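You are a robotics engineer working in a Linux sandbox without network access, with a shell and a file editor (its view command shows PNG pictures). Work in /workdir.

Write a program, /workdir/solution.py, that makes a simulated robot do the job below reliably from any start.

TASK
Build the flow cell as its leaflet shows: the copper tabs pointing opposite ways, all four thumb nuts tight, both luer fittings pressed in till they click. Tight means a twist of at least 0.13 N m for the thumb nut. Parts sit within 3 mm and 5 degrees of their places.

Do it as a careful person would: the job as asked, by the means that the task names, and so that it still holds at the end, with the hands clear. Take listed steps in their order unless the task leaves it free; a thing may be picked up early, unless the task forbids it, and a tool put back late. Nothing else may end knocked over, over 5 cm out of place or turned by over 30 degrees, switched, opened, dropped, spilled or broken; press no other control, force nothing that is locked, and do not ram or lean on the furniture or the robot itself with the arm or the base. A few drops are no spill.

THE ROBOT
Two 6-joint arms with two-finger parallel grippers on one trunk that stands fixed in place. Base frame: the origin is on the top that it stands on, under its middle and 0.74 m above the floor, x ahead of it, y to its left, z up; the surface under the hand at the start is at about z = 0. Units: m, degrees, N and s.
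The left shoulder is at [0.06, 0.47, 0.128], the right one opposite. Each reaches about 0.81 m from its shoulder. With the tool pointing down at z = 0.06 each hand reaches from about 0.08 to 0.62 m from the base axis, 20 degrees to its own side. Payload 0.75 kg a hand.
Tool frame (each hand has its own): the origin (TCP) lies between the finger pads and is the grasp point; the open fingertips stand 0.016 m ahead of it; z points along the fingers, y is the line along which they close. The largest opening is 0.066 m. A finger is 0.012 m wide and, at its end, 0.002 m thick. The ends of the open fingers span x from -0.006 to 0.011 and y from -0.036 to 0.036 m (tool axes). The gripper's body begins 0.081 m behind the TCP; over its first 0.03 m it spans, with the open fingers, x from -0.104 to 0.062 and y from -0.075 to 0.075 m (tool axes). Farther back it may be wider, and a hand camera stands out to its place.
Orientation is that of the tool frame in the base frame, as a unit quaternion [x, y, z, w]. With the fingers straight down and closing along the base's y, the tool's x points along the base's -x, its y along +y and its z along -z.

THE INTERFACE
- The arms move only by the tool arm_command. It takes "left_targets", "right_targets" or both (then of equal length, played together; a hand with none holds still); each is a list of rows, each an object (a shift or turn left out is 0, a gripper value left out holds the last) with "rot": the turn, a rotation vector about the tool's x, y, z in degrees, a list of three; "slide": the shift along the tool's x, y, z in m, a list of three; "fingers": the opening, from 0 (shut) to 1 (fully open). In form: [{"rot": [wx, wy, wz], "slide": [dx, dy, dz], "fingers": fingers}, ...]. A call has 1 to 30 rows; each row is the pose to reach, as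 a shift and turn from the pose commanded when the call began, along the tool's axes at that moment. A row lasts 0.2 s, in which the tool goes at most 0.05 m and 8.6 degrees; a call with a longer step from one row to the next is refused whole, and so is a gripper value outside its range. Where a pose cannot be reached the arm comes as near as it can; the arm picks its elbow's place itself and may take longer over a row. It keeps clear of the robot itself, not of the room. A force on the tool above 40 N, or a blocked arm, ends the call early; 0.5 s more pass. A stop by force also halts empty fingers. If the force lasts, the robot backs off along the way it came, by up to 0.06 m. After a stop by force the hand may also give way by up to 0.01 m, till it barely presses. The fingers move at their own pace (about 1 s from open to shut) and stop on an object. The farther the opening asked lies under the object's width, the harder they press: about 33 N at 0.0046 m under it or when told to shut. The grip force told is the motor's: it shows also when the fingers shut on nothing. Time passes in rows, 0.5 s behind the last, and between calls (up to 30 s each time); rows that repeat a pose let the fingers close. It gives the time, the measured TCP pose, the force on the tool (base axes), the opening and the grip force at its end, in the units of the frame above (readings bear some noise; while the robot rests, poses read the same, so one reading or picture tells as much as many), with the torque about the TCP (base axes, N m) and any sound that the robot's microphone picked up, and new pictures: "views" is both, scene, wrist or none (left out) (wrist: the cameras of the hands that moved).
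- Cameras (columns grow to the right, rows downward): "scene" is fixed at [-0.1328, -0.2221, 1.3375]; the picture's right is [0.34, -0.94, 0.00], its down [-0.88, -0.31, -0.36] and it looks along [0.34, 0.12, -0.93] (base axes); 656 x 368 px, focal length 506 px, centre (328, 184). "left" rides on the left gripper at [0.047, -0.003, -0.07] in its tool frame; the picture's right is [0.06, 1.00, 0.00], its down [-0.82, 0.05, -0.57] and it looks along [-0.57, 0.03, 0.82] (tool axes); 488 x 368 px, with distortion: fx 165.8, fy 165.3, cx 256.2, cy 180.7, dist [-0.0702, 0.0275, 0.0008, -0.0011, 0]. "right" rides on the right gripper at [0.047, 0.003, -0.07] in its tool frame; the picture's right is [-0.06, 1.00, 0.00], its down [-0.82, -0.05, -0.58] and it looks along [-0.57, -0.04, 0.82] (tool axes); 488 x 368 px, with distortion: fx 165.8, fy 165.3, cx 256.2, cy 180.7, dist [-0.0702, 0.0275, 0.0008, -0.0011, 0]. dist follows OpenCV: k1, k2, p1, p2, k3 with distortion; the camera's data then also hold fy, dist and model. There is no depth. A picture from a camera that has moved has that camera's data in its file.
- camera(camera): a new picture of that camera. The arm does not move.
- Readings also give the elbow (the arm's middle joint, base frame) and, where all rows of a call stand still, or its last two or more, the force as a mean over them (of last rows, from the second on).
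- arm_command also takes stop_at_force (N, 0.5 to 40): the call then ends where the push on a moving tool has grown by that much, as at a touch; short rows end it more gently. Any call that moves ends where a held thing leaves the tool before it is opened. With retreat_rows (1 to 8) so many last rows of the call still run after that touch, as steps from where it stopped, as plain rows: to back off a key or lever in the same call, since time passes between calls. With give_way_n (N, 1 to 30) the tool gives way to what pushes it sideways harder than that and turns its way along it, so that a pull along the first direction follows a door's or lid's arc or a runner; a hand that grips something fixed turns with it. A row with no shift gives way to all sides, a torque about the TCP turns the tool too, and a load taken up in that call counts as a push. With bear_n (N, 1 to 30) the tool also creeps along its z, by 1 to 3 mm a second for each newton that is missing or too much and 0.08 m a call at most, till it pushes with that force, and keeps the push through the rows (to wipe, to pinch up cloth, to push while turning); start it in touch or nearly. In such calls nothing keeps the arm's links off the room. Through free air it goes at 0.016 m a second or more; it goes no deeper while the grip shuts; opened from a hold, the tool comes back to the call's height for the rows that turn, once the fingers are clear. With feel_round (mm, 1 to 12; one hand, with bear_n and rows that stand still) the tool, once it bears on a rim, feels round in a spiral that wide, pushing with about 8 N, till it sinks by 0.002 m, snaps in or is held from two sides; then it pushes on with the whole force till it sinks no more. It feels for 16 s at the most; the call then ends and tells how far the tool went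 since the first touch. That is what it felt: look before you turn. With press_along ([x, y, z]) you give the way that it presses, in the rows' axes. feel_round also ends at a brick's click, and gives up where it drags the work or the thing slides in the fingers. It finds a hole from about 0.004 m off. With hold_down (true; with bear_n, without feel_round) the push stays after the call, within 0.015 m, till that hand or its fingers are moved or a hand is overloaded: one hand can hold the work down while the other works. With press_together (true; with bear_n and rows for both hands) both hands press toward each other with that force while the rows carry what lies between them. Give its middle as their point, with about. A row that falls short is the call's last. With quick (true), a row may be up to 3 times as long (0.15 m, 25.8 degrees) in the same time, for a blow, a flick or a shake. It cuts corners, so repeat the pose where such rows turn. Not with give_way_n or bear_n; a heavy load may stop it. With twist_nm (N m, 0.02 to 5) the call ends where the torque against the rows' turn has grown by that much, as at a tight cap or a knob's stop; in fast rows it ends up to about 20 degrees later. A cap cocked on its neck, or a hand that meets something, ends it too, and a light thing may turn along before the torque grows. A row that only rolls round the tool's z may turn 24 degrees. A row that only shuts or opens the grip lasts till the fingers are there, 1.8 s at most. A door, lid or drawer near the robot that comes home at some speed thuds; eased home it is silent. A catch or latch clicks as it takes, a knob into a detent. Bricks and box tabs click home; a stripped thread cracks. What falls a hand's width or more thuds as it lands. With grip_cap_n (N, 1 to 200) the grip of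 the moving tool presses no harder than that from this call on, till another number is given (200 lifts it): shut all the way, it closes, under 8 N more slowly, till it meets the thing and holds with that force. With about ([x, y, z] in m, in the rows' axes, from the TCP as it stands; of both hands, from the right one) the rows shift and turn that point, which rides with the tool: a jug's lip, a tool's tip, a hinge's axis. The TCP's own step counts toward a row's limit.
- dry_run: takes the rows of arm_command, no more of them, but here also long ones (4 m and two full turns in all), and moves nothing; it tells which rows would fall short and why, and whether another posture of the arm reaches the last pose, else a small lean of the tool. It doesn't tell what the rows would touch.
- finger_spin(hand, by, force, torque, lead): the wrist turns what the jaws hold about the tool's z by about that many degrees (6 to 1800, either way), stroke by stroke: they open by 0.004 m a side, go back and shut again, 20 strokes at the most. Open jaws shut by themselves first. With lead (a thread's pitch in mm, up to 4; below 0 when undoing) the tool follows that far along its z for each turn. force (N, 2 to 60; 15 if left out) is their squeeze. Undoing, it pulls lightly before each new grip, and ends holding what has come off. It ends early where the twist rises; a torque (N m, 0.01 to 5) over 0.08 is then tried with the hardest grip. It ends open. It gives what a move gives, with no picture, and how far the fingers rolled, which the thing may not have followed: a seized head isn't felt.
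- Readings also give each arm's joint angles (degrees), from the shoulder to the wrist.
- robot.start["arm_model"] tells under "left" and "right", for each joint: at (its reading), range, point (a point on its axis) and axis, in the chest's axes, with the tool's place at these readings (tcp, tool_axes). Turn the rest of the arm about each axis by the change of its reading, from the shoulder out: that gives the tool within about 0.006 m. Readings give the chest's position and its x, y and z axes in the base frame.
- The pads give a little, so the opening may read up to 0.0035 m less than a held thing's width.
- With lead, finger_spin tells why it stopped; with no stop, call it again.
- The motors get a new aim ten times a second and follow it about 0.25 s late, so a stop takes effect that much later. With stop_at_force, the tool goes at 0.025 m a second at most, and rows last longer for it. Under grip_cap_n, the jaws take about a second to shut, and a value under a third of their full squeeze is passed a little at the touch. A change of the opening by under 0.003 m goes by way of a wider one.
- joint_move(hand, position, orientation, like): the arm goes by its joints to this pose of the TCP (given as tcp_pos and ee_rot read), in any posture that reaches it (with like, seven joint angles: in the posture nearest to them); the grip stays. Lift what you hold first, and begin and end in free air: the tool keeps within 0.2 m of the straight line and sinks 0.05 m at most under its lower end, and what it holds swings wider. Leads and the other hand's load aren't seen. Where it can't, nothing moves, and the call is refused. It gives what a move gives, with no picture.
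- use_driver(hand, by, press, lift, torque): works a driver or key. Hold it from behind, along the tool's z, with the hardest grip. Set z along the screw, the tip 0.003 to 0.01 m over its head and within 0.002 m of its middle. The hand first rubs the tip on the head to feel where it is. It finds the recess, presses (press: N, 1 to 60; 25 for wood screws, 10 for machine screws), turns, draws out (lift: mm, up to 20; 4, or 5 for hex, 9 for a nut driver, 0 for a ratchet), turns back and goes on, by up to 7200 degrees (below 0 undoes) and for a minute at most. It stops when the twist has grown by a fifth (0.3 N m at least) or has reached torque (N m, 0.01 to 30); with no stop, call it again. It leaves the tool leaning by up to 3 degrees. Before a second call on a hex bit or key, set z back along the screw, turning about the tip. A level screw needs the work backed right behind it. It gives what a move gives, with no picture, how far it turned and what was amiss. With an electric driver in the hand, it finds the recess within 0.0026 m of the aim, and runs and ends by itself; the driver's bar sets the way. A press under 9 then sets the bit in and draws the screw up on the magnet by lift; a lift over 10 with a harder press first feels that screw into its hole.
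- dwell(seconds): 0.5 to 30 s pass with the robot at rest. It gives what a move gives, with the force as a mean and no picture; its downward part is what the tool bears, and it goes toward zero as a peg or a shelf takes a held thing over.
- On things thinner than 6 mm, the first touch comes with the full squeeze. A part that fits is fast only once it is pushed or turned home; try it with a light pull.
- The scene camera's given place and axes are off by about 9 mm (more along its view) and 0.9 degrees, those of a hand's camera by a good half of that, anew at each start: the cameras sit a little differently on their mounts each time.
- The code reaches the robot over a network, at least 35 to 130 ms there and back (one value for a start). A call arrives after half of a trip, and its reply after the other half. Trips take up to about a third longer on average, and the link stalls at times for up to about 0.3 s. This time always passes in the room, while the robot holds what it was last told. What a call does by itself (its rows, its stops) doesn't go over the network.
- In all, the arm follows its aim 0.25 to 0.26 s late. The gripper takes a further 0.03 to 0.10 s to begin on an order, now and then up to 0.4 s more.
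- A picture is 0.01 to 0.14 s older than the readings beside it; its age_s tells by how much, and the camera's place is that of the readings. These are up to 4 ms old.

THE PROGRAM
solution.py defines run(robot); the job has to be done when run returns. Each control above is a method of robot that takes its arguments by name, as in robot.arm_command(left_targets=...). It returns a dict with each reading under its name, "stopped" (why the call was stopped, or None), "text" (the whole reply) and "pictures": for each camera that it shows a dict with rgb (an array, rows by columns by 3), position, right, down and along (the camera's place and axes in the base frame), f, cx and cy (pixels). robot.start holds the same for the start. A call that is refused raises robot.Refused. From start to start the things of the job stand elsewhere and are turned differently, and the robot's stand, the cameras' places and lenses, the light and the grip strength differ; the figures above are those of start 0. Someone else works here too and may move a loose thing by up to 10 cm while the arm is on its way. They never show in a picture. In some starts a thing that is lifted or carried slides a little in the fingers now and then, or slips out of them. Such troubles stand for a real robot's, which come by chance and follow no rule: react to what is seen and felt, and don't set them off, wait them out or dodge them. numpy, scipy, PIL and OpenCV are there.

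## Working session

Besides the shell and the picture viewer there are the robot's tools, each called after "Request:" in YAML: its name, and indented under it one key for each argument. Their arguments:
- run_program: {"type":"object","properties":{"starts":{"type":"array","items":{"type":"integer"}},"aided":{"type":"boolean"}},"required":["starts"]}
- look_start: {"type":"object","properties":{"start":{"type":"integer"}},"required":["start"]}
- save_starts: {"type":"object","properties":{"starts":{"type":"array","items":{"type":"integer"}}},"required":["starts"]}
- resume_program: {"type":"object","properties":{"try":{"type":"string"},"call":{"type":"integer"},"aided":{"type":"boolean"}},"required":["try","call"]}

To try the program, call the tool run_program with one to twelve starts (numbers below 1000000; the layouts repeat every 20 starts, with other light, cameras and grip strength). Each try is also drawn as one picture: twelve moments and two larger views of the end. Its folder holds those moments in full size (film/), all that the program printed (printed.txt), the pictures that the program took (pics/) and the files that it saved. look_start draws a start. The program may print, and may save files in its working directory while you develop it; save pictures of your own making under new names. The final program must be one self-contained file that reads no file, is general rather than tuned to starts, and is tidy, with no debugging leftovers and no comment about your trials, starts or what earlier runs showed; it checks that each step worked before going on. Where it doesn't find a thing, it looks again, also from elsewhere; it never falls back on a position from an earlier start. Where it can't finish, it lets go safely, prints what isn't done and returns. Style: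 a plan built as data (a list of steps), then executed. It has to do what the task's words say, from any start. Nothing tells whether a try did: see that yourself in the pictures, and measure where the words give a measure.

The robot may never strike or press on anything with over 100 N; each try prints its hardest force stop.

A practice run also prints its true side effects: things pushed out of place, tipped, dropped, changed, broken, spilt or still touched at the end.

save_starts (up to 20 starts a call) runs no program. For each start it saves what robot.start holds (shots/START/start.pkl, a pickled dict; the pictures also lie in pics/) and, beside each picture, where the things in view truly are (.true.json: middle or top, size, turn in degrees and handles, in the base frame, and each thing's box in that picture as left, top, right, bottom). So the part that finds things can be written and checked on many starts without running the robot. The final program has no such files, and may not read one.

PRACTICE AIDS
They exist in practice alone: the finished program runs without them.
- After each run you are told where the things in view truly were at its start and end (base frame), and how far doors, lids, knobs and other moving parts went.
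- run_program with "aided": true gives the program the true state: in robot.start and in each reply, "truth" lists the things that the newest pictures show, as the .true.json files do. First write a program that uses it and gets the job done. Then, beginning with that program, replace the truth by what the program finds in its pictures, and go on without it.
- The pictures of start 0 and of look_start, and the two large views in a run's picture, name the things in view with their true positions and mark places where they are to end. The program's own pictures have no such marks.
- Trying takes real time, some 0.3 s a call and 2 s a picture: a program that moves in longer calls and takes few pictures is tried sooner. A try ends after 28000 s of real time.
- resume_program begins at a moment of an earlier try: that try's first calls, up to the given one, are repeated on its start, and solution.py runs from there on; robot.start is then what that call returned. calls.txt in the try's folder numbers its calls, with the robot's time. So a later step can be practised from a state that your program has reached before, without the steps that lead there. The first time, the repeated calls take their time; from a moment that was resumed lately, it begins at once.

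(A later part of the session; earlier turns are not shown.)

```bash
cd /workdir && cat src/d_arm.py src/g_plan.py; cat dev/build.py
```

```text
# ---------------------------------------------------------------- arms

LIVE_JOINTS = [0, 1, 3, 4, 5, 6]
UPPER_ARM, FOREARM, HAND, ELBOW_KINK = 0.306, 0.300, 0.200, np.radians(11.3)
LONGEST_REACH = 0.599
FRICTION = np.radians([0.3, 0.55, 0.42, 0.15, 0.1, 0.33])
STIFFNESS = np.array([43.0, 265.0, 227.0, 10.0, 37.0, 10.0])
CARRY_HEIGHT = 0.135
LOOSELY = spread_of((8, 8, 0.7), (0.3, 0.3, 4))
NUDGED = spread_of((2, 2, 0.2), (0.1, 0.1, 1))


class Chain:
    """The kinematics of one arm."""

    def __init__(self, model, chest):
        self.rest = np.radians(model["at"])[LIVE_JOINTS]
        self.limits = np.radians(model["range"])[LIVE_JOINTS]
        self.points = np.array(model["point"])[LIVE_JOINTS] + chest
        self.axes = unit(np.array(model["axis"])[LIVE_JOINTS])
        axes = Rotation.from_matrix(np.array(model["tool_axes"]).T).as_matrix()
        self.tool = frame(model["tcp"] + chest, axes)
        self.shoulder = self.points[1]

    def forward(self, joints):
        """The tool's pose and its Jacobian."""
        pose, axes, points = np.eye(4), [], []
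        for axis, point, angle in zip(self.axes, self.points, joints - self.rest):
            axes.append(pose[:3, :3] @ axis)
            points.append(apply(pose, point))
            turn = cv2.Rodrigues(axis * angle)[0]
            pose = pose @ frame(point - turn @ point, turn)
        pose = pose @ self.tool
        return pose, np.vstack([np.cross(axes, pose[:3, 3] - points).T, np.transpose(axes)])

    def solve(self, pose, joints=None):
        """The joint angles for a pose, starting from the given ones."""
        joints = self.guess(pose) if joints is None else joints
        for _ in range(15):
            here, jacobian = self.forward(joints)
            turn = Rotation.from_matrix(pose[:3, :3] @ here[:3, :3].T).as_rotvec()
            miss = np.r_[pose[:3, 3] - here[:3, 3], turn]
            if np.abs(miss).max() < 1e-5:
                break
            step = np.linalg.solve(jacobian.T @ jacobian + 1e-6 * np.eye(6), jacobian.T @ miss)
            joints = joints + step / max(1.0, np.abs(step).max() / 0.4)
        return joints

    def wrist(self, pose):
        """From the shoulder to the wrist."""
        return pose[:3, 3] - HAND * pose[:3, 2] - self.shoulder

    def bearing(self, pose):
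        x, y, _ = self.wrist(pose)
        return np.degrees(np.arctan2(y, x))

    def guess(self, pose):
        wrist = self.wrist(pose)
        span = np.clip(np.linalg.norm(wrist), 0.1, LONGEST_REACH)
        spread = np.arccos(span / (UPPER_ARM + FOREARM))
        slope = np.arctan2(np.hypot(*wrist[:2]), wrist[2])
        sense, bearing = self.axes[0, 2], self.bearing(pose)
        return np.array([sense * np.radians(bearing), slope - spread - ELBOW_KINK,
                         2 * spread + ELBOW_KINK, 0, np.pi - slope - spread,
                         sense * np.radians(wrap(bearing - heading(pose)))])

    def within_reach(self, pose):
        """The pose, shifted along the table into the ring that the arm can work in."""
        wrist = self.wrist(pose)
        farthest = np.sqrt(max(LONGEST_REACH ** 2 - wrist[2] ** 2, 0.04))
        radius = np.hypot(*wrist[:2])
        shift = (np.clip(radius, 0.14, farthest) - radius) * unit(wrist[:2])
        return frame((*shift, 0)) @ pose

    def strain(self, pose):
        """Zero for a comfortable pose, one and more at the ends of reach or of a joint's range."""
        stretch = (np.linalg.norm(self.wrist(pose)) - 0.55) / (LONGEST_REACH - 0.55)
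        if stretch >= 1:
            return stretch
        joints = self.solve(pose)
        room = np.minimum(joints - self.limits[:, 0], self.limits[:, 1] - joints).min()
        return max(0.0, stretch, (25 - np.degrees(room)) / 15, (30 - np.degrees(joints[4])) / 15,
                   (0.19 - np.hypot(*self.wrist(pose)[:2])) / 0.05)


class Arm:
    """One arm and its camera.

    The motors read the joints wrongly by steady offsets and the camera sits off its stated
    place. Both errors are learnt from what the camera sees (a Kalman filter), so that all
    poses given to and taken from this class are true ones.
    """

    def __init__(self, robot, side):
        self.robot, self.side = robot, side
        start = robot.start
        self.chain = Chain(start["arm_model"][side], np.array(start["chest position"]))
        self.offsets, self.sag, self.sense = np.zeros(6), np.zeros(6), np.zeros(6)
        self.sounds, self.idle = "", 0.0
        self.take(start)
        self.aim = self.read
        self.mount = inverse(self.read) @ View(start["pictures"][side]).pose
        self.doubt = np.zeros((18, 18))
        self.doubt[:6, :6] = np.diag(np.radians([0.8, 0.6, 0.8, 2, 2, 3.5]) ** 2)
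        self.doubt[6:12, 6:12] = spread_of(5, 0.4)
        self.seen_from = self.joints
        self.load = self.hold = None

    # ---- state

    def take(self, reply):
        side = self.side
        turn = Rotation.from_quat(reply[side + "_ee_rot"]).as_matrix()
        self.read = frame(reply[side + "_tcp_pos"], turn)
        self.joints = self.chain.solve(self.read, np.radians(reply[side + "_joint angles"])[LIVE_JOINTS])
        self.opening, self.push = reply[side + "_grip_width"], reply[side + "_wrist_force"][2]
        self.torque = -np.dot(reply[side + "_torque"], turn[:, 2])
        self.sounds += reply.get("heard") or ""
        self.reply = reply

    @property
    def pose(self):
        return self.chain.forward(self.joints + self.offsets)[0]

    def upright(self, place, rolled=0.0):
        """The pose that points straight down at a place, with the wrist rolled by so much."""
        return pointing_down(place, self.chain.bearing(pointing_down(place)) - rolled)

    def joints_for(self, pose, near=None):
        near = self.joints if near is None else near
        return self.chain.solve(pose, near + self.offsets) - self.offsets

    def aim_for(self, joints, sense):
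        """The command under which joints that move the given ways get to these angles."""
        return self.chain.forward(joints + self.sag + sense * FRICTION)[0]

    # ---- motion

    def send(self, aims, opening=None, **options):
        """Plays commanded poses, a row each; tells whether they ran to their end."""
        self.sense = np.zeros(6)
        for first in range(0, len(aims), 20):
            rows = []
            for aim in aims[first:first + 20]:
                step = untwist(inverse(self.aim) @ aim)
                rows.append({"slide": step[:3].tolist(), "rot": np.degrees(step[3:]).tolist()})
                if opening is not None:
                    rows[-1]["fingers"] = float(np.clip(opening / FULL_OPENING, 0, 1))
            self.take(self.robot.arm_command(**{self.side + "_targets": rows}, **options))
            self.aim = self.read if self.reply["stopped"] else aim
            if not self.reply["stopped"] and f"(row {len(rows)}:" in self.reply["text"]:
                self.aim = self.aim_for(self.joints, 0)
            if self.load and self.opening < GRIP_WIDTH[self.load.kind] - 6 * MM:
                part, self.load = self.load, None
                log("   DROP", part.kind, "from", xyz(part.pose), "at", xyz(self.pose), self.reply.get("heard"), self.reply["stopped"])  #dev
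                raise Dropped(f"the {part.kind} slipped out of the fingers")
            if self.reply["stopped"]:
                return False
        return True

    def follow(self, poses, opening=None, free=True, **options):
        """Goes through true poses, leading each joint by its friction."""
        path = [self.joints]
        for pose in poses:
            path.append(self.joints_for(pose, path[-1]))
        sense, aims = self.sense, [self.aim]
        for before, joints in zip(path, path[1:]):
            moving = np.abs(path[-1] - path[0]) + np.abs(joints - before) > np.radians(0.15)
            sense = np.where(moving & (joints != before), np.sign(joints - before), sense)
            aims += in_rows(aims[-1], self.aim_for(joints, sense))
        done = self.send(aims[1:] + aims[-1:], opening, **options)
        if done:
            self.sense = sense
            if free:
                gain = 0.5 * (np.abs(path[-1] - path[max(len(path) - 4, 0)]) > np.radians(1))
                self.sag = np.clip(self.sag + gain * (path[-1] - self.joints), -0.03, 0.03)
        return done

    def glide(self, goal, step=0.02, **options):
        """A straight move."""
        here = self.pose
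        way = untwist(inverse(here) @ goal)
        count = int(max(np.linalg.norm(way[:3]) / step, np.linalg.norm(way[3:]) / 0.12)) + 1
        shares = np.arange(1, count + 1) / count
        return self.follow([self.chain.within_reach(between(here, goal, s)) for s in shares], **options)

    def travel(self, goal, opening=None):
        """Goes up to carrying height, across and down, turning the way the wrist allows."""
        chain, here = self.chain, self.pose
        goal = chain.within_reach(goal)
        height = max(CARRY_HEIGHT, min(here[2, 3], goal[2, 3]))
        first, last = (raised(end, max(height - end[2, 3], 0)) for end in (here, goal))
        yaws = [chain.bearing(end) + wrap(heading(end) - chain.bearing(end)) for end in (first, last)]
        leans = [level((0, 0, 0), -yaw) @ frame(rotation=end[:3, :3])
                 for yaw, end in zip(yaws, (first, last))]
        turn = abs(yaws[1] - yaws[0]) + abs(lean(first) - lean(last))
        count = int(max(np.linalg.norm(last[:3, 3] - first[:3, 3]) / 0.035, turn / 7)) + 1
        poses = climb(here, first)
        for share in np.arange(1, count + 1) / count:
            place = first[:3, 3] + share * (last[:3, 3] - first[:3, 3])
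            poses.append(level(place, yaws[0] + share * (yaws[1] - yaws[0])) @ between(*leans, share))
        poses += poses[-1:] + climb(last, goal)
        return self.follow([chain.within_reach(pose) for pose in poses], opening)

    def run_up(self, goal, beyond=0.0):
        """Draws back upward and eases down to a pose, so that all joints slide as they arrive.

        With beyond, it then goes on straight down by so much.
        """
        joints = self.joints_for(goal)
        rise = self.joints_for(raised(goal, 0.01), joints) - joints
        side = np.where(np.abs(rise) > np.radians(0.25), np.sign(rise), -self.sense + (self.sense == 0))
        back = rise + side * np.maximum(np.radians(0.6) - np.abs(rise), 0)
        path = [joints + share * back for share in (0.85, 0.7, 0.55, 0.4, 0.27, 0.15, 0.06, 0)]
        path += [joints - rise * depth / 0.01 for depth in np.linspace(0, beyond, int(beyond / 0.0015) + 2)[1:]]
        aims = [self.aim]
        for step, sense in [(joints + back, side)] * 2 + [(step, -side) for step in path]:
            aims += in_rows(aims[-1], self.aim_for(step, sense))
        done = self.send(aims[1:])
        self.sense = -side * done
        return joints

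    def settle(self, goal, tolerance=0.7 * MM, tries=5):
        """Comes to rest at a pose, trying over again till it is close enough.

        The joints stick, so they cannot creep there; but a run-up ends much the same each time.
        """
        for attempt in range(tries):
            joints = self.run_up(goal)
            if self.reply["stopped"]:
                return False
            self.idle, miss = self.push, self.pose[:3, 3] - goal[:3, 3]
            gain = 0.9 if np.linalg.norm(miss) > 2.5 * MM else max(0.7 / (1 + attempt / 2), 0.35)
            self.sag = np.clip(self.sag + gain * (joints - self.joints), -0.03, 0.03)
            log("   settle", attempt, miss * 1000, round(wrap(heading(self.pose) - heading(goal)), 1))  #dev
            if np.hypot(*miss[:2]) < tolerance and abs(miss[2]) < 2 * MM:
                return True
        return False

    def sink(self, height, push):
        """Goes on down to a height, or till the tool bears harder by push than when it settled."""
        left = self.pose[2, 3] - height + 6 * MM
        while self.push < self.idle + push and left > 0 and self.pose[2, 3] > height + 1.5 * MM:
            way, sense = min(self.pose[2, 3] - height, 4 * MM), self.sense
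            if not self.send([raised(self.aim, -way * share) for share in (0.33, 0.66, 1, 1)]):
                return
            self.sense, left = sense, left - way

    def fingers(self, opening):
        sense = self.sense
        self.send([self.aim], opening)
        self.sense = sense

    @property
    def rolled(self):
        """The last joint's angle in degrees, counted round the tool's z."""
        return np.degrees(self.joints[5]) * np.sign(self.chain.axes[5] @ self.chain.tool[:3, 2])

    def roll(self, by, step=23, **options):
        """Turns the tool round its z."""
        count = int(np.ceil(abs(by) / step))
        return self.send([self.aim @ level((0, 0, 0), by * (i + 1) / count) for i in range(count)], **options)

    def wring(self):
        """Turns the tool on a little, and tells the torque that it takes."""
        self.roll(6, 2)
        return self.torque

    # ---- sight

    def look(self):
        """A picture from the hand, with the fingers and the load marked as being in the way."""
        view = View(self.robot.camera(camera=self.side)["pictures"][self.side])
        view.pose = self.pose @ self.mount
        for outline in finger_outlines(self.opening):
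            view.block_out(apply(inverse(self.mount), outline))
        if self.load:
            self.study_load(view)
        self.drift()
        return view

    def study_load(self, view):
        """Measures how the load sits in the fingers, and marks it as being in the way."""
        shape, pose = self.load.outline, inverse(self.mount) @ self.hold
        if self.load.kind in PLATES:
            fit = view.fit(pose, shape, spread_of(1, 3))
        else:
            fit = view.fit(pose, shape, spread_of(0.25, 0.3), (2, 1.5, 1.5))
        if fit.support < 0.75:
            wide = view.grope(pose, shape, spread_of((3, 1, 3), (2, 6, 1)))
            log("   grope", round(fit.support, 2), round(wide.support, 2))  #dev
            fit = wide if wide.support > fit.support + 0.1 else fit
        log("   load", round(fit.support, 2), round(fit.shown, 2), show(inverse(self.hold) @ self.mount @ fit.pose))  #dev
        if fit.support > 0.55:
            self.hold = self.mount @ fit.pose
        view.cover(self.pose @ self.hold, self.load.boxes())

    def find_mount(self, views):
        """Learns where the camera sits from the fingers in its pictures: (view, opening) pairs."""
        line = np.arange(-21, 21.1, 1.5) * MM
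        shifts = np.stack(np.meshgrid(line, line, line), -1).reshape(-1, 3)
        scores = sum(view.silhouette(inverse(self.mount), finger_edges(opening)[::2], shifts)
                     for view, opening in views)
        for _ in range(8):
            shift = shifts[scores.argmax()]
            scores[np.linalg.norm(shifts - shift, axis=1) < 3 * MM] = -np.inf
            tool, spread, support = inverse(self.mount @ frame(shift)), spread_of(3, 0.3), 1.0
            for view, opening in views:
                fit = view.fit(tool, lambda eye: finger_edges(opening), spread)
                tool, spread = fit.pose, np.linalg.inv(np.linalg.inv(spread) + fit.information)
                support = min(support, fit.support)
            log("   mount", _, round(support, 2))  #dev
            if support > 0.75:
                self.mount = inverse(tool)
                self.doubt[6:12, 6:12] = spread_of(0.4, 0.3)
                return True
        return False

    def expect(self, spread):
        """Begins to watch another part, whose pose is known with the covariance spread."""
        self.doubt[12:, :] = self.doubt[:, 12:] = 0
        self.doubt[12:, 12:] = spread

    def sensitivity(self, pose):
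        """How a part's pose before the camera changes with each quantity that is learnt."""
        tool, jacobian = self.chain.forward(self.joints + self.offsets)
        camera = tool @ self.mount
        axes = np.c_[jacobian[3:], np.zeros((3, 3)), camera[:3, :3]]
        shifts = np.c_[jacobian[:3], camera[:3, :3], np.zeros((3, 3))]
        pivots = np.array([tool[:3, 3]] * 6 + [camera[:3, 3]] * 6)
        shifts = shifts + np.cross(axes.T, pose[:3, 3] - pivots).T
        back = pose[:3, :3].T
        return np.c_[-np.vstack([back @ shifts, back @ axes]), np.eye(6)]

    def drift(self):
        """Lets the offsets grow less certain with the way that the joints have gone."""
        way = np.abs(self.joints - self.seen_from)
        way = np.minimum(way + 0.2 * way.sum(), 1.0)
        self.doubt[:6, :6] += np.diag((np.radians(0.02) + 0.003 * way) ** 2)
        self.seen_from = self.joints

    def behold(self, view, part, pose, least=0.7):
        """Searches a picture for the watched part round a pose; tells whether it shows plainly."""
        slope = self.sensitivity(pose)
        fit = view.grope(inverse(view.pose) @ pose, part.edges, slope @ self.doubt @ slope.T)
        if fit.support < least or fit.shown < 0.55:
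            log("   NOT SEEN", part.kind, round(fit.support, 2), round(fit.shown, 2))  #dev
            return False
        self.learn(view, part, pose, fit)
        if part.kind == "copper" and view.tab_is_opposite(fit.pose):
            part.pose = part.pose @ level((0, 0, 0), 180)
            self.expect(LOOSELY)
            log("   TAB FLIPPED")  #dev
        return True

    def glimpse(self, view, part):
        """Learns what it can from the little that may show of a part, which may have been nudged."""
        slope = self.sensitivity(part.pose)
        for _ in range(2):
            fit = view.grope(inverse(view.pose) @ part.pose, part.edges, slope @ self.doubt @ slope.T, 700)
            if fit.support > 0.75 or fit.shown < 0.1:
                break
            self.doubt[12:, 12:] += NUDGED
        if fit.support > 0.65:
            self.learn(view, part, part.pose, fit)
        else: log("   NOT SEEN glimpse", part.kind, round(fit.support, 2), round(fit.shown, 2))  #dev

    def learn(self, view, part, pose, fit):
        """Updates the calibration and the watched part's pose from a fit that began at pose."""
        slope = self.sensitivity(pose)
        spread = slope @ self.doubt @ slope.T
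        gain = self.doubt @ slope.T @ np.linalg.inv(spread)
        change = gain @ untwist(inverse(pose) @ view.pose @ fit.pose)
        left = np.linalg.inv(np.linalg.inv(spread) + fit.information)
        self.doubt = self.doubt - gain @ (spread - left) @ gain.T
        self.offsets = self.offsets + change[:6]
        log("   learn", part.kind, round(fit.support, 2), round(fit.shown, 2), "innov", show(inverse(pose) @ view.pose @ fit.pose), "offs", np.degrees(self.offsets), "sd", np.sqrt(np.diag(left))[:3] * 1e3)  #dev
        self.mount = self.mount @ twist(change[6:12])
        view.pose = self.pose @ self.mount
        part.pose = view.pose @ fit.pose
        log("      ->", xyz(part.pose))  #dev


def in_rows(start, goal):
    """Splits a commanded step into rows that are short enough."""
    way = untwist(inverse(start) @ goal)
    count = int(max(np.linalg.norm(way[:3]) / 0.047, np.degrees(np.linalg.norm(way[3:])) / 8.2)) + 1
    return [between(start, goal, (i + 1) / count) for i in range(count)]


def climb(start, goal):
    count = int(np.ceil(abs(goal[2, 3] - start[2, 3]) / 0.025))
    return [between(start, goal, (i + 1) / count) for i in range(count)]



# ---------------------------------------------------------------- the plan

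def layers(*kinds):
    return [(action, kind) for kind in kinds for action in ("stack", "bed_down")]


PLAN = [
    ("calibrate", "right"),
    ("calibrate", "left"),
    ("locate", "cell"),
    *layers("copper", "graphite", "gasket", "frame", "membrane", "frame"),
    ("inlay", "felt"),
    ("tuck_in", "felt"),
    *layers("gasket", "graphite", "copper", "end plate"),
    *[(action, rod) for rod in range(len(RODS)) for action in ("put_on", "run_down")],
    *[("tighten", rod) for _ in range(2) for rod in range(len(RODS))],
    *[("press_in", port) for port in range(len(PORTS))],
]
ATTEMPTS = 6


def carry_out(builder, steps):
    """Does the steps in turn, trying again where one goes wrong; returns those not done."""
    done, failures = 0, [0] * len(steps)
    done, steps = resume_steps(builder, steps)  #dev
    while done < len(steps) and failures[done] < ATTEMPTS:
        action, what = steps[done]
        try:
            if failures[done] % 3 == 2:
                builder.put_back()
            log("STEP", action, what, "attempt", failures[done], "call", builder.robot.n)  #dev
            getattr(builder, action)(what)
            done += 1
            save(builder, done)  #dev
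        except (Trouble, builder.robot.Refused) as trouble:
            print(f"{action} {what}: {trouble}")
            failures[done] += 1
            done -= isinstance(trouble, Missing)
            log("TROUBLE", action, what, trouble); trouble_hook(builder, done)  #dev
    return steps[done:]


def run(robot):
    robot = Recorder(robot)  #dev
    builder = Builder(robot)
    left = carry_out(builder, PLAN)
    try:
        builder.put_back()
    except Dropped as trouble:
        print(trouble)
    builder.take_turn(None)
    print("Not done: " + ", ".join(f"{action} {what}" for action, what in left) if left
          else "The flow cell is built.")
    end_hook(builder)  #dev
import sys,glob
code=''.join(open(f).read() for f in sorted(glob.glob('/workdir/src/*.py')))
if sys.argv[1:]==['final']:
    code=''.join(l for l in code.splitlines(True) if not l.rstrip().endswith('#dev'))
else:
    code=code.replace('builder = Builder(robot)','builder = resumed(robot) if RESUME else Builder(robot)')
    code+=''.join(open('/workdir/dev/'+n).read() if n.endswith('.py') else n+'\n' for n in ['rec.py']+sys.argv[1:])
open('/workdir/solution.py','w').write(code); compile(code,'solution.py','exec'); print(len(code.splitlines()),'lines')
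```

```bash
cd /workdir && sed -n 1,330p src/f_skills.py
```

```text
# ---------------------------------------------------------------- skills

PAD = 3.5 * MM
BITE = {"felt": 3 * MM, "nut": 10 * MM, "luer": 18 * MM, "lying luer": 9.2 * MM, "end plate": 10 * MM}
ASKEW = spread_of((1.5, 1.5, 3), (4, 4, 1.5))
SUPPORT = {"nut": 0.85, "luer": 0.75}
ON_TABLE_OR_MAT = spread_of((8, 8, 2.5), (0.3, 0.3, 4))
TUMBLED = spread_of((4, 4, 5), (7, 7, 5))
STACKED = spread_of((1, 1, 0.5), (0.3, 0.3, 1))
TRUNK = [solid((0.05, 0.05), 0, 0.06), solid((0.035, 0.035), 0, 0.3)]
WORK_AREA = (0.31, -0.1), (0.33, 0.62)
LOOKOUTS = ((0.27, 40), (0.25, 80), (0.42, 55), (0.42, 15), (0.25, -5))
SNUG, TIGHT, TIGHT_ENOUGH = 0.1, 0.2, 0.165
STROKE = 270
TOUCH = 5


def bite(kind):
    """How far below a part's top the fingertips reach."""
    return BITE.get(kind, 9 * MM)


def grip_on(kind, turn, tilt):
    """A tool pose in a part's frame that holds the part between the fingertips."""
    tips = HEIGHT[kind] - bite(kind)
    off_axis = 0 if kind == "nut" else PAD
    grip = pointing_down((0, 0, tips + 3 * MM), turn, tilt) @ frame((-off_axis, 0, 3 * MM - FINGERTIP))
    return raised(grip, tips - lowest(grip)) if kind == "felt" else grip


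def lowest(tool):
    """The height of the fingertips' lowest corner."""
    return apply(tool, [(PAD + x, 0, FINGERTIP) for x in (-4 * MM, 4 * MM)])[:, 2].min()


def opening_for(kind):
    return min(GRIP_WIDTH[kind] + 12 * MM, FULL_OPENING)


def awkwardness(arm, pose):
    """How unfit a tool pose is for an arm, together with the pose above it."""
    turned = abs(wrap(heading(pose) - arm.chain.bearing(pose)))
    above = at_height(pose, max(pose[2, 3] + 0.03, 0.115))
    return max(arm.chain.strain(pose), arm.chain.strain(above)) ** 2 + turned / 600


@dataclass
class Choice:
    """Which arm takes which part, by which grip, to which seat in the cell's frame."""
    cost: float
    arm: Arm
    part: Part
    grip: np.ndarray
    seat: np.ndarray


class Builder:
    """Knows where the parts lie and carries out the steps."""

    def __init__(self, robot):
        self.robot = robot
        self.arms = [Arm(robot, side) for side in ("right", "left")]
        self.cell = self.choice = self.home = None
        self.loose, self.missed, self.dips = [], [], 0

    # ---- getting about

    def outlook(self, arm, radius, inward):
        """A pose high over the table, so far from the shoulder and so many degrees inward."""
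        yaw = -inward * np.sign(arm.chain.shoulder[1])
        return level((*arm.chain.shoulder[:2], 0.25), yaw) @ pointing_down((radius, 0, 0))

    def park(self, arm):
        goal = self.outlook(arm, 0.25, 10)
        if apart(arm.pose, goal) > 0.03 or arm.pose[2, 3] < 0.2:
            arm.travel(goal)

    def take_turn(self, arm):
        for other in self.arms:
            if other is not arm:
                self.park(other)

    # ---- searching

    def surveys(self):
        """Pictures of the table from one place after another, each with the area that it shows."""
        def overview():
            return View(self.robot.camera(camera="scene")["pictures"]["scene"]), *WORK_AREA

        self.take_turn(None)
        yield overview()
        for arm in self.arms:
            self.take_turn(arm)
            for radius, inward in LOOKOUTS:
                arm.travel(self.outlook(arm, radius, inward), FULL_OPENING)
                if radius < 0.3:
                    yield overview()
                yield arm.look(), self.outlook(arm, radius + 0.08, inward)[:2, 3], 0.22

    def search(self, kind):
        """The loose parts of a kind. If none is known, it looks till one shows plainly."""
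        doubtful, surveys = [], self.surveys()
        while not any(name_of(part.kind) == kind for part in self.loose):
            view, middle, span = next(surveys, (None,) * 3)
            if view is None and not doubtful:
                self.missed = []
                raise Trouble(f"no {kind} is to be seen")
            if view is None:
                self.loose.append(max(doubtful, key=lambda part: part.score))
                break
            view.cover(self.cell.pose, self.cell.boxes(), 0.01)
            for part in view.recognise(kind, middle, span, 3 * MM):
                part.score -= 0.15 * sum(name_of(other.kind) == kind and apart(part.pose, other.pose) < 0.04
                                         for other in self.missed)
                if part.score > PLAIN - 0.1: log("   candidate", kind, round(part.score, 2), xyz(part.pose))  #dev
                if part.score > PLAIN - 0.1:
                    (self.loose if part.score > PLAIN else doubtful).append(part)
        return [part for part in self.loose if name_of(part.kind) == kind]

    def spot(self, arm, part):
        """Looks for a loose part where it is thought to be, where glare is forgiven, and round about."""
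        view = arm.look()
        view.cover(self.cell.pose, self.cell.boxes())
        found = [other for other in view.recognise(name_of(part.kind), part.pose[:2, 3], 0.15, 2.5 * MM)
                 if other.score > PLAIN or (part.kind != "felt" and apart(other.pose, part.pose) < 0.04)]
        found.sort(key=lambda other: 2 * apart(other.pose, part.pose) - other.score)
        log("   spot", part.kind, xyz(part.pose), [(round(float(p.score), 2), xyz(p.pose)[[0, 1, 3]].round().tolist()) for p in found])  #dev
        for other in found:
            other = view.stance(other) if other.kind == "luer" else other
            for spread in (LOOSELY, TUMBLED) if other.kind in FLAT else (ON_TABLE_OR_MAT,):
                arm.expect(spread)
                if arm.behold(view, other, other.pose, SUPPORT.get(other.kind, 0.8)):
                    part.kind, part.pose = other.kind, other.pose
                    return True
        return False

    def vantages(self, arm, view, tool):
        """Poses near the given one, first those from which the cell shows best past fingers and load."""
        cell, options = self.cell, []
        rim = apply(cell.pose, np.vstack([rectangle(SLAB + 12 * MM, SLAB_TOP),
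                                          rectangle(PLATE + 8 * MM, cell.top())])[:, :3])
        for turn in (0, 40, -40, 80, -80):
            for x in (-0.12, -0.06, -0.03, 0, 0.03, 0.06, 0.1):
                for y in (0, 0.06, -0.06, 0.1, -0.1, 0.14, -0.14):
                    stand = level((*cell.pose[:2, 3], 0.16), heading(tool) + turn)
                    pose = stand @ pointing_down((x, y, 0), 0, tilt_of(tool))
                    shown = view.shows(apply(inverse(pose @ arm.mount), rim)[None]).mean()
                    options.append((1.5 * np.hypot(x, y) + abs(turn) / 600 - shown, pose))
        taken = []
        for _, pose in sorted(options, key=lambda option: option[0]):
            if all(apart(pose, other) > 0.07 for other in taken):
                if arm.chain.strain(pose) < 0.9 and not self.crowding(pose):
                    taken.append(pose)
                    yield pose

    def sight_cell(self, arm, view):
        """Measures the cell where it is thought to be, or else round about."""
        cell = self.cell
        arm.expect(LOOSELY)
        ground = level((*cell.pose[:2, 3], 0), heading(cell.pose))
        if arm.behold(view, cell, ground, 0.75):
            return True
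        for _, pose in view.match(cell, ground, 0.16, 2 * MM, 3):
            turn = wrap(heading(pose) - heading(ground), 180)
            if arm.behold(view, cell, level(pose[:3, 3], heading(ground) + turn), 0.6):
                return True
        return False

    def find_cell(self, arm, tool):
        """Gets a plain sight of the cell with the tool held much as given; tells whether it did."""
        view = arm.look()
        near = apart(arm.pose, self.cell.pose) < 0.1 and arm.pose[2, 3] > CARRY_HEIGHT - 0.01
        if near and not arm.load and self.sight_cell(arm, view):
            return True
        for pose in islice(self.vantages(arm, view, tool), 4):
            arm.travel(pose)
            if self.sight_cell(arm, arm.look()):
                return True
        return False

    def come_over(self, arm, tool):
        """Measures the cell anew and brings the tool to a pose in its frame, high over it."""
        if not self.find_cell(arm, self.cell.pose @ tool):
            raise Trouble("the base isn't where it was")
        arm.travel(self.cell.pose @ tool)
        self.watch(arm, self.cell)

    def watch(self, arm, target):
        """Measures the cell, or the topmost plate past the rods and what is on them."""
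        view = arm.look()
        if target is not self.cell:
            view.cover(self.cell.pose, self.cell.rods() + self.cell.fittings())
        arm.glimpse(view, target)

    def top_plate(self, arm):
        """Turns the arm's attention from the cell to its topmost plate."""
        plate = self.cell.plates()[-1]
        arm.expect(STACKED)
        return Part(plate.kind, self.cell.pose @ plate.pose)

    # ---- choosing

    def crowding(self, tool):
        """Zero if the hand's body is well clear of the trunk and the cell, one if it touches."""
        points = apply(tool, hand_points())
        tower, half = solid(PLATE, 0, ROD_TOP + 0.01)
        return ramp(min(gap(points, *box) for box in [*TRUNK, (self.cell.pose @ tower, half)]), 0.02, 0)

    def choose(self, part, place, ways, yaws):
        """The best way to bring a part to a place on the cell.

        The tool may arrive turned by any of the ways, and the part by any of the yaws. A lying
        luer arrives with the hand leaning far over, which only has room between the nuts.
        """
        options, tilts, upright = [], (0, 10, 20, 28, 35), np.eye(4)
        turns = range(0, 360, 30 if part.kind in ROUND else 180)
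        if part.kind == "lying luer":
            tilts, upright = (38,), inverse(ON_ITS_SIDE)
            ways = [side * (90 + np.sign(place[0]) * off) for side in (1, -1) for off in (18, 26, 34)]

        def cost(arm, tool):
            return awkwardness(arm, tool) + 2 * self.crowding(tool)

        for tilt in tilts:
            grips = {turn: grip_on(part.kind, turn, tilt) for turn in turns}
            for arm in self.arms:
                taking = {turn: cost(arm, part.pose @ grips[turn]) for turn in turns}
                giving = {way: cost(arm, self.cell.pose @ level(place, way) @ upright @ grips[0]) for way in ways}
                options += [Choice(taking[turn] + giving[way] + tilt / 50 - 4 * part.score, arm, part, grips[turn],
                                   level(place, way - turn * (part.kind != "lying luer")))
                            for turn in turns for way in ways if not yaws or (way - turn) % 360 in yaws]
        return min(options, key=lambda option: option.cost)

    # ---- handling

    def fetch(self, kind, place, ways=(0, 180), yaws=()):
        """Brings a part over its place on the cell, and returns the arm and the part's seat."""
        if not any(arm.load for arm in self.arms):
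            self.choice = choice = self.approach(kind, place, ways, yaws)
            (self.right_luer if choice.part.kind == "lying luer" else self.pick)(choice.arm, choice.part, choice.grip)
            self.home = choice.arm.load.pose
        arm, seat = self.choice.arm, self.choice.seat
        self.come_over(arm, at_height(seat, ROD_TOP + 0.025) @ inverse(arm.hold))
        return arm, seat

    def approach(self, kind, place, ways, yaws):
        """Goes over a part of a kind with the arm that suits it, and returns how to take it."""
        spotted = None
        for _ in range(8):
            choice = min((self.choose(part, place, ways, yaws) for part in self.search(kind)),
                         key=lambda choice: choice.cost)
            arm, part = choice.arm, choice.part
            log("CHOICE", kind, arm.side, round(choice.cost + 4 * part.score, 2), "tilt", round(180 - lean(choice.grip)), xyz(part.pose), "call", self.robot.n)  #dev
            if spotted == (arm, part):
                return choice
            self.take_turn(arm)
            for back in (0.02, 0.09):
                tool = part.pose @ choice.grip
                tilt = 10 if part.kind == "lying luer" else tilt_of(tool)
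                stand = level((*tool[:2, 3], CARRY_HEIGHT + 0.005), heading(tool))
                arm.travel(stand @ pointing_down((-back - 0.1 * np.tan(np.radians(tilt)), 0, 0), 0, tilt), FULL_OPENING)
                if self.spot(arm, part):
                    spotted, part.score = (arm, part), 1.5
                    break
            else:
                self.loose.remove(part)
                self.missed.append(part)
        raise Trouble(f"no {kind} stays in sight")

    def pick(self, arm, part, grip):
        self.hover(arm, part, grip)
        self.lift(arm, part, grip)

    def right_luer(self, arm, part, grip):
        """Takes a lying luer from behind its barb. If the stem shows there, it first turns the luer round."""
        forward = level((0, 0, 0), heading(grip))
        self.hover(arm, part, grip)
        part.pose, grip = part.pose @ forward, inverse(forward) @ grip
        arm.expect(NUDGED)
        view = arm.look()
        if not arm.behold(view, part, part.pose):
            raise Trouble("the luer doesn't lie as it seemed to")
        if not view.shows_bore(inverse(view.pose) @ part.pose):
            self.pick(arm, part, grip_on(part.kind, 0, 0))
            bearing = arm.chain.bearing(arm.pose)
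            self.home = level(part.pose[:3, 3], bearing + np.copysign(130, wrap(heading(arm.pose) - bearing)))
            self.put_back()
            raise Trouble("the luer lay the wrong way round")
        self.lift(arm, part, grip)
        arm.load, arm.hold = Part("luer", part.pose @ ON_ITS_SIDE), arm.hold @ ON_ITS_SIDE

    def hover(self, arm, part, grip):
        """Looks at a part from ever nearer, and ends with open fingers just over it."""
        clear = HEIGHT[part.kind] - lowest(grip) + 8 * MM
        above = raised(part.pose @ grip, clear + 0.02)
        if abs(wrap(heading(above) - heading(arm.pose))) > 20 or apart(above, arm.pose) > 0.05:
            arm.travel(at_height(above, max(CARRY_HEIGHT - 0.03, above[2, 3])))
        arm.glide(above, opening=opening_for(part.kind))
        for _ in range(3):
            seen = arm.behold(arm.look(), part, part.pose)
            if not seen or abs(wrap(heading(part.pose @ grip) - heading(above))) > 20:
                raise Trouble(f"the {part.kind} doesn't lie as it seemed to")
            way = apart(arm.pose, part.pose @ grip)
            arm.settle(raised(part.pose @ grip, clear), 1.3 * MM, 5)
            if way < 6 * MM:
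                break

    def lift(self, arm, part, grip):
        if not (self.pinch if part.kind == "felt" else self.clasp)(arm, part, grip):
            arm.fingers(opening_for(part.kind))
            arm.glide(raised(arm.pose, 0.04), 0.01)
            raise Trouble(f"the fingers didn't get hold of the {part.kind}")
        arm.load, arm.hold = part, inverse(arm.pose) @ part.pose
        arm.hold[1, 3] = 0
        self.loose = [other for other in self.loose if other is not part]
        self.dips = 0
        arm.glide(raised(arm.pose, 0.04), 0.008)

    def clasp(self, arm, part, grip):
        """Lowers the fingers round a part and shuts them; tells whether they hold it."""
        arm.glide(part.pose @ grip, 0.005, stop_at_force=15)
        log("   at grip", show(inverse(part.pose @ grip) @ arm.pose), arm.push)  #dev
        short = arm.pose[2, 3] - (part.pose @ grip)[2, 3]
        return short < bite(part.kind) - 1 * MM and self.close_on(arm, part.kind)

    def pinch(self, arm, part, grip):
        """Takes the felt by its upper edge, whose height it feels first; the rest must stand clear."""
        part.pose = raised(part.pose, self.touch(arm, raised(part.pose @ grip, bite(part.kind)), 12 * MM))
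        goal, lead = part.pose @ grip, 0.0
```

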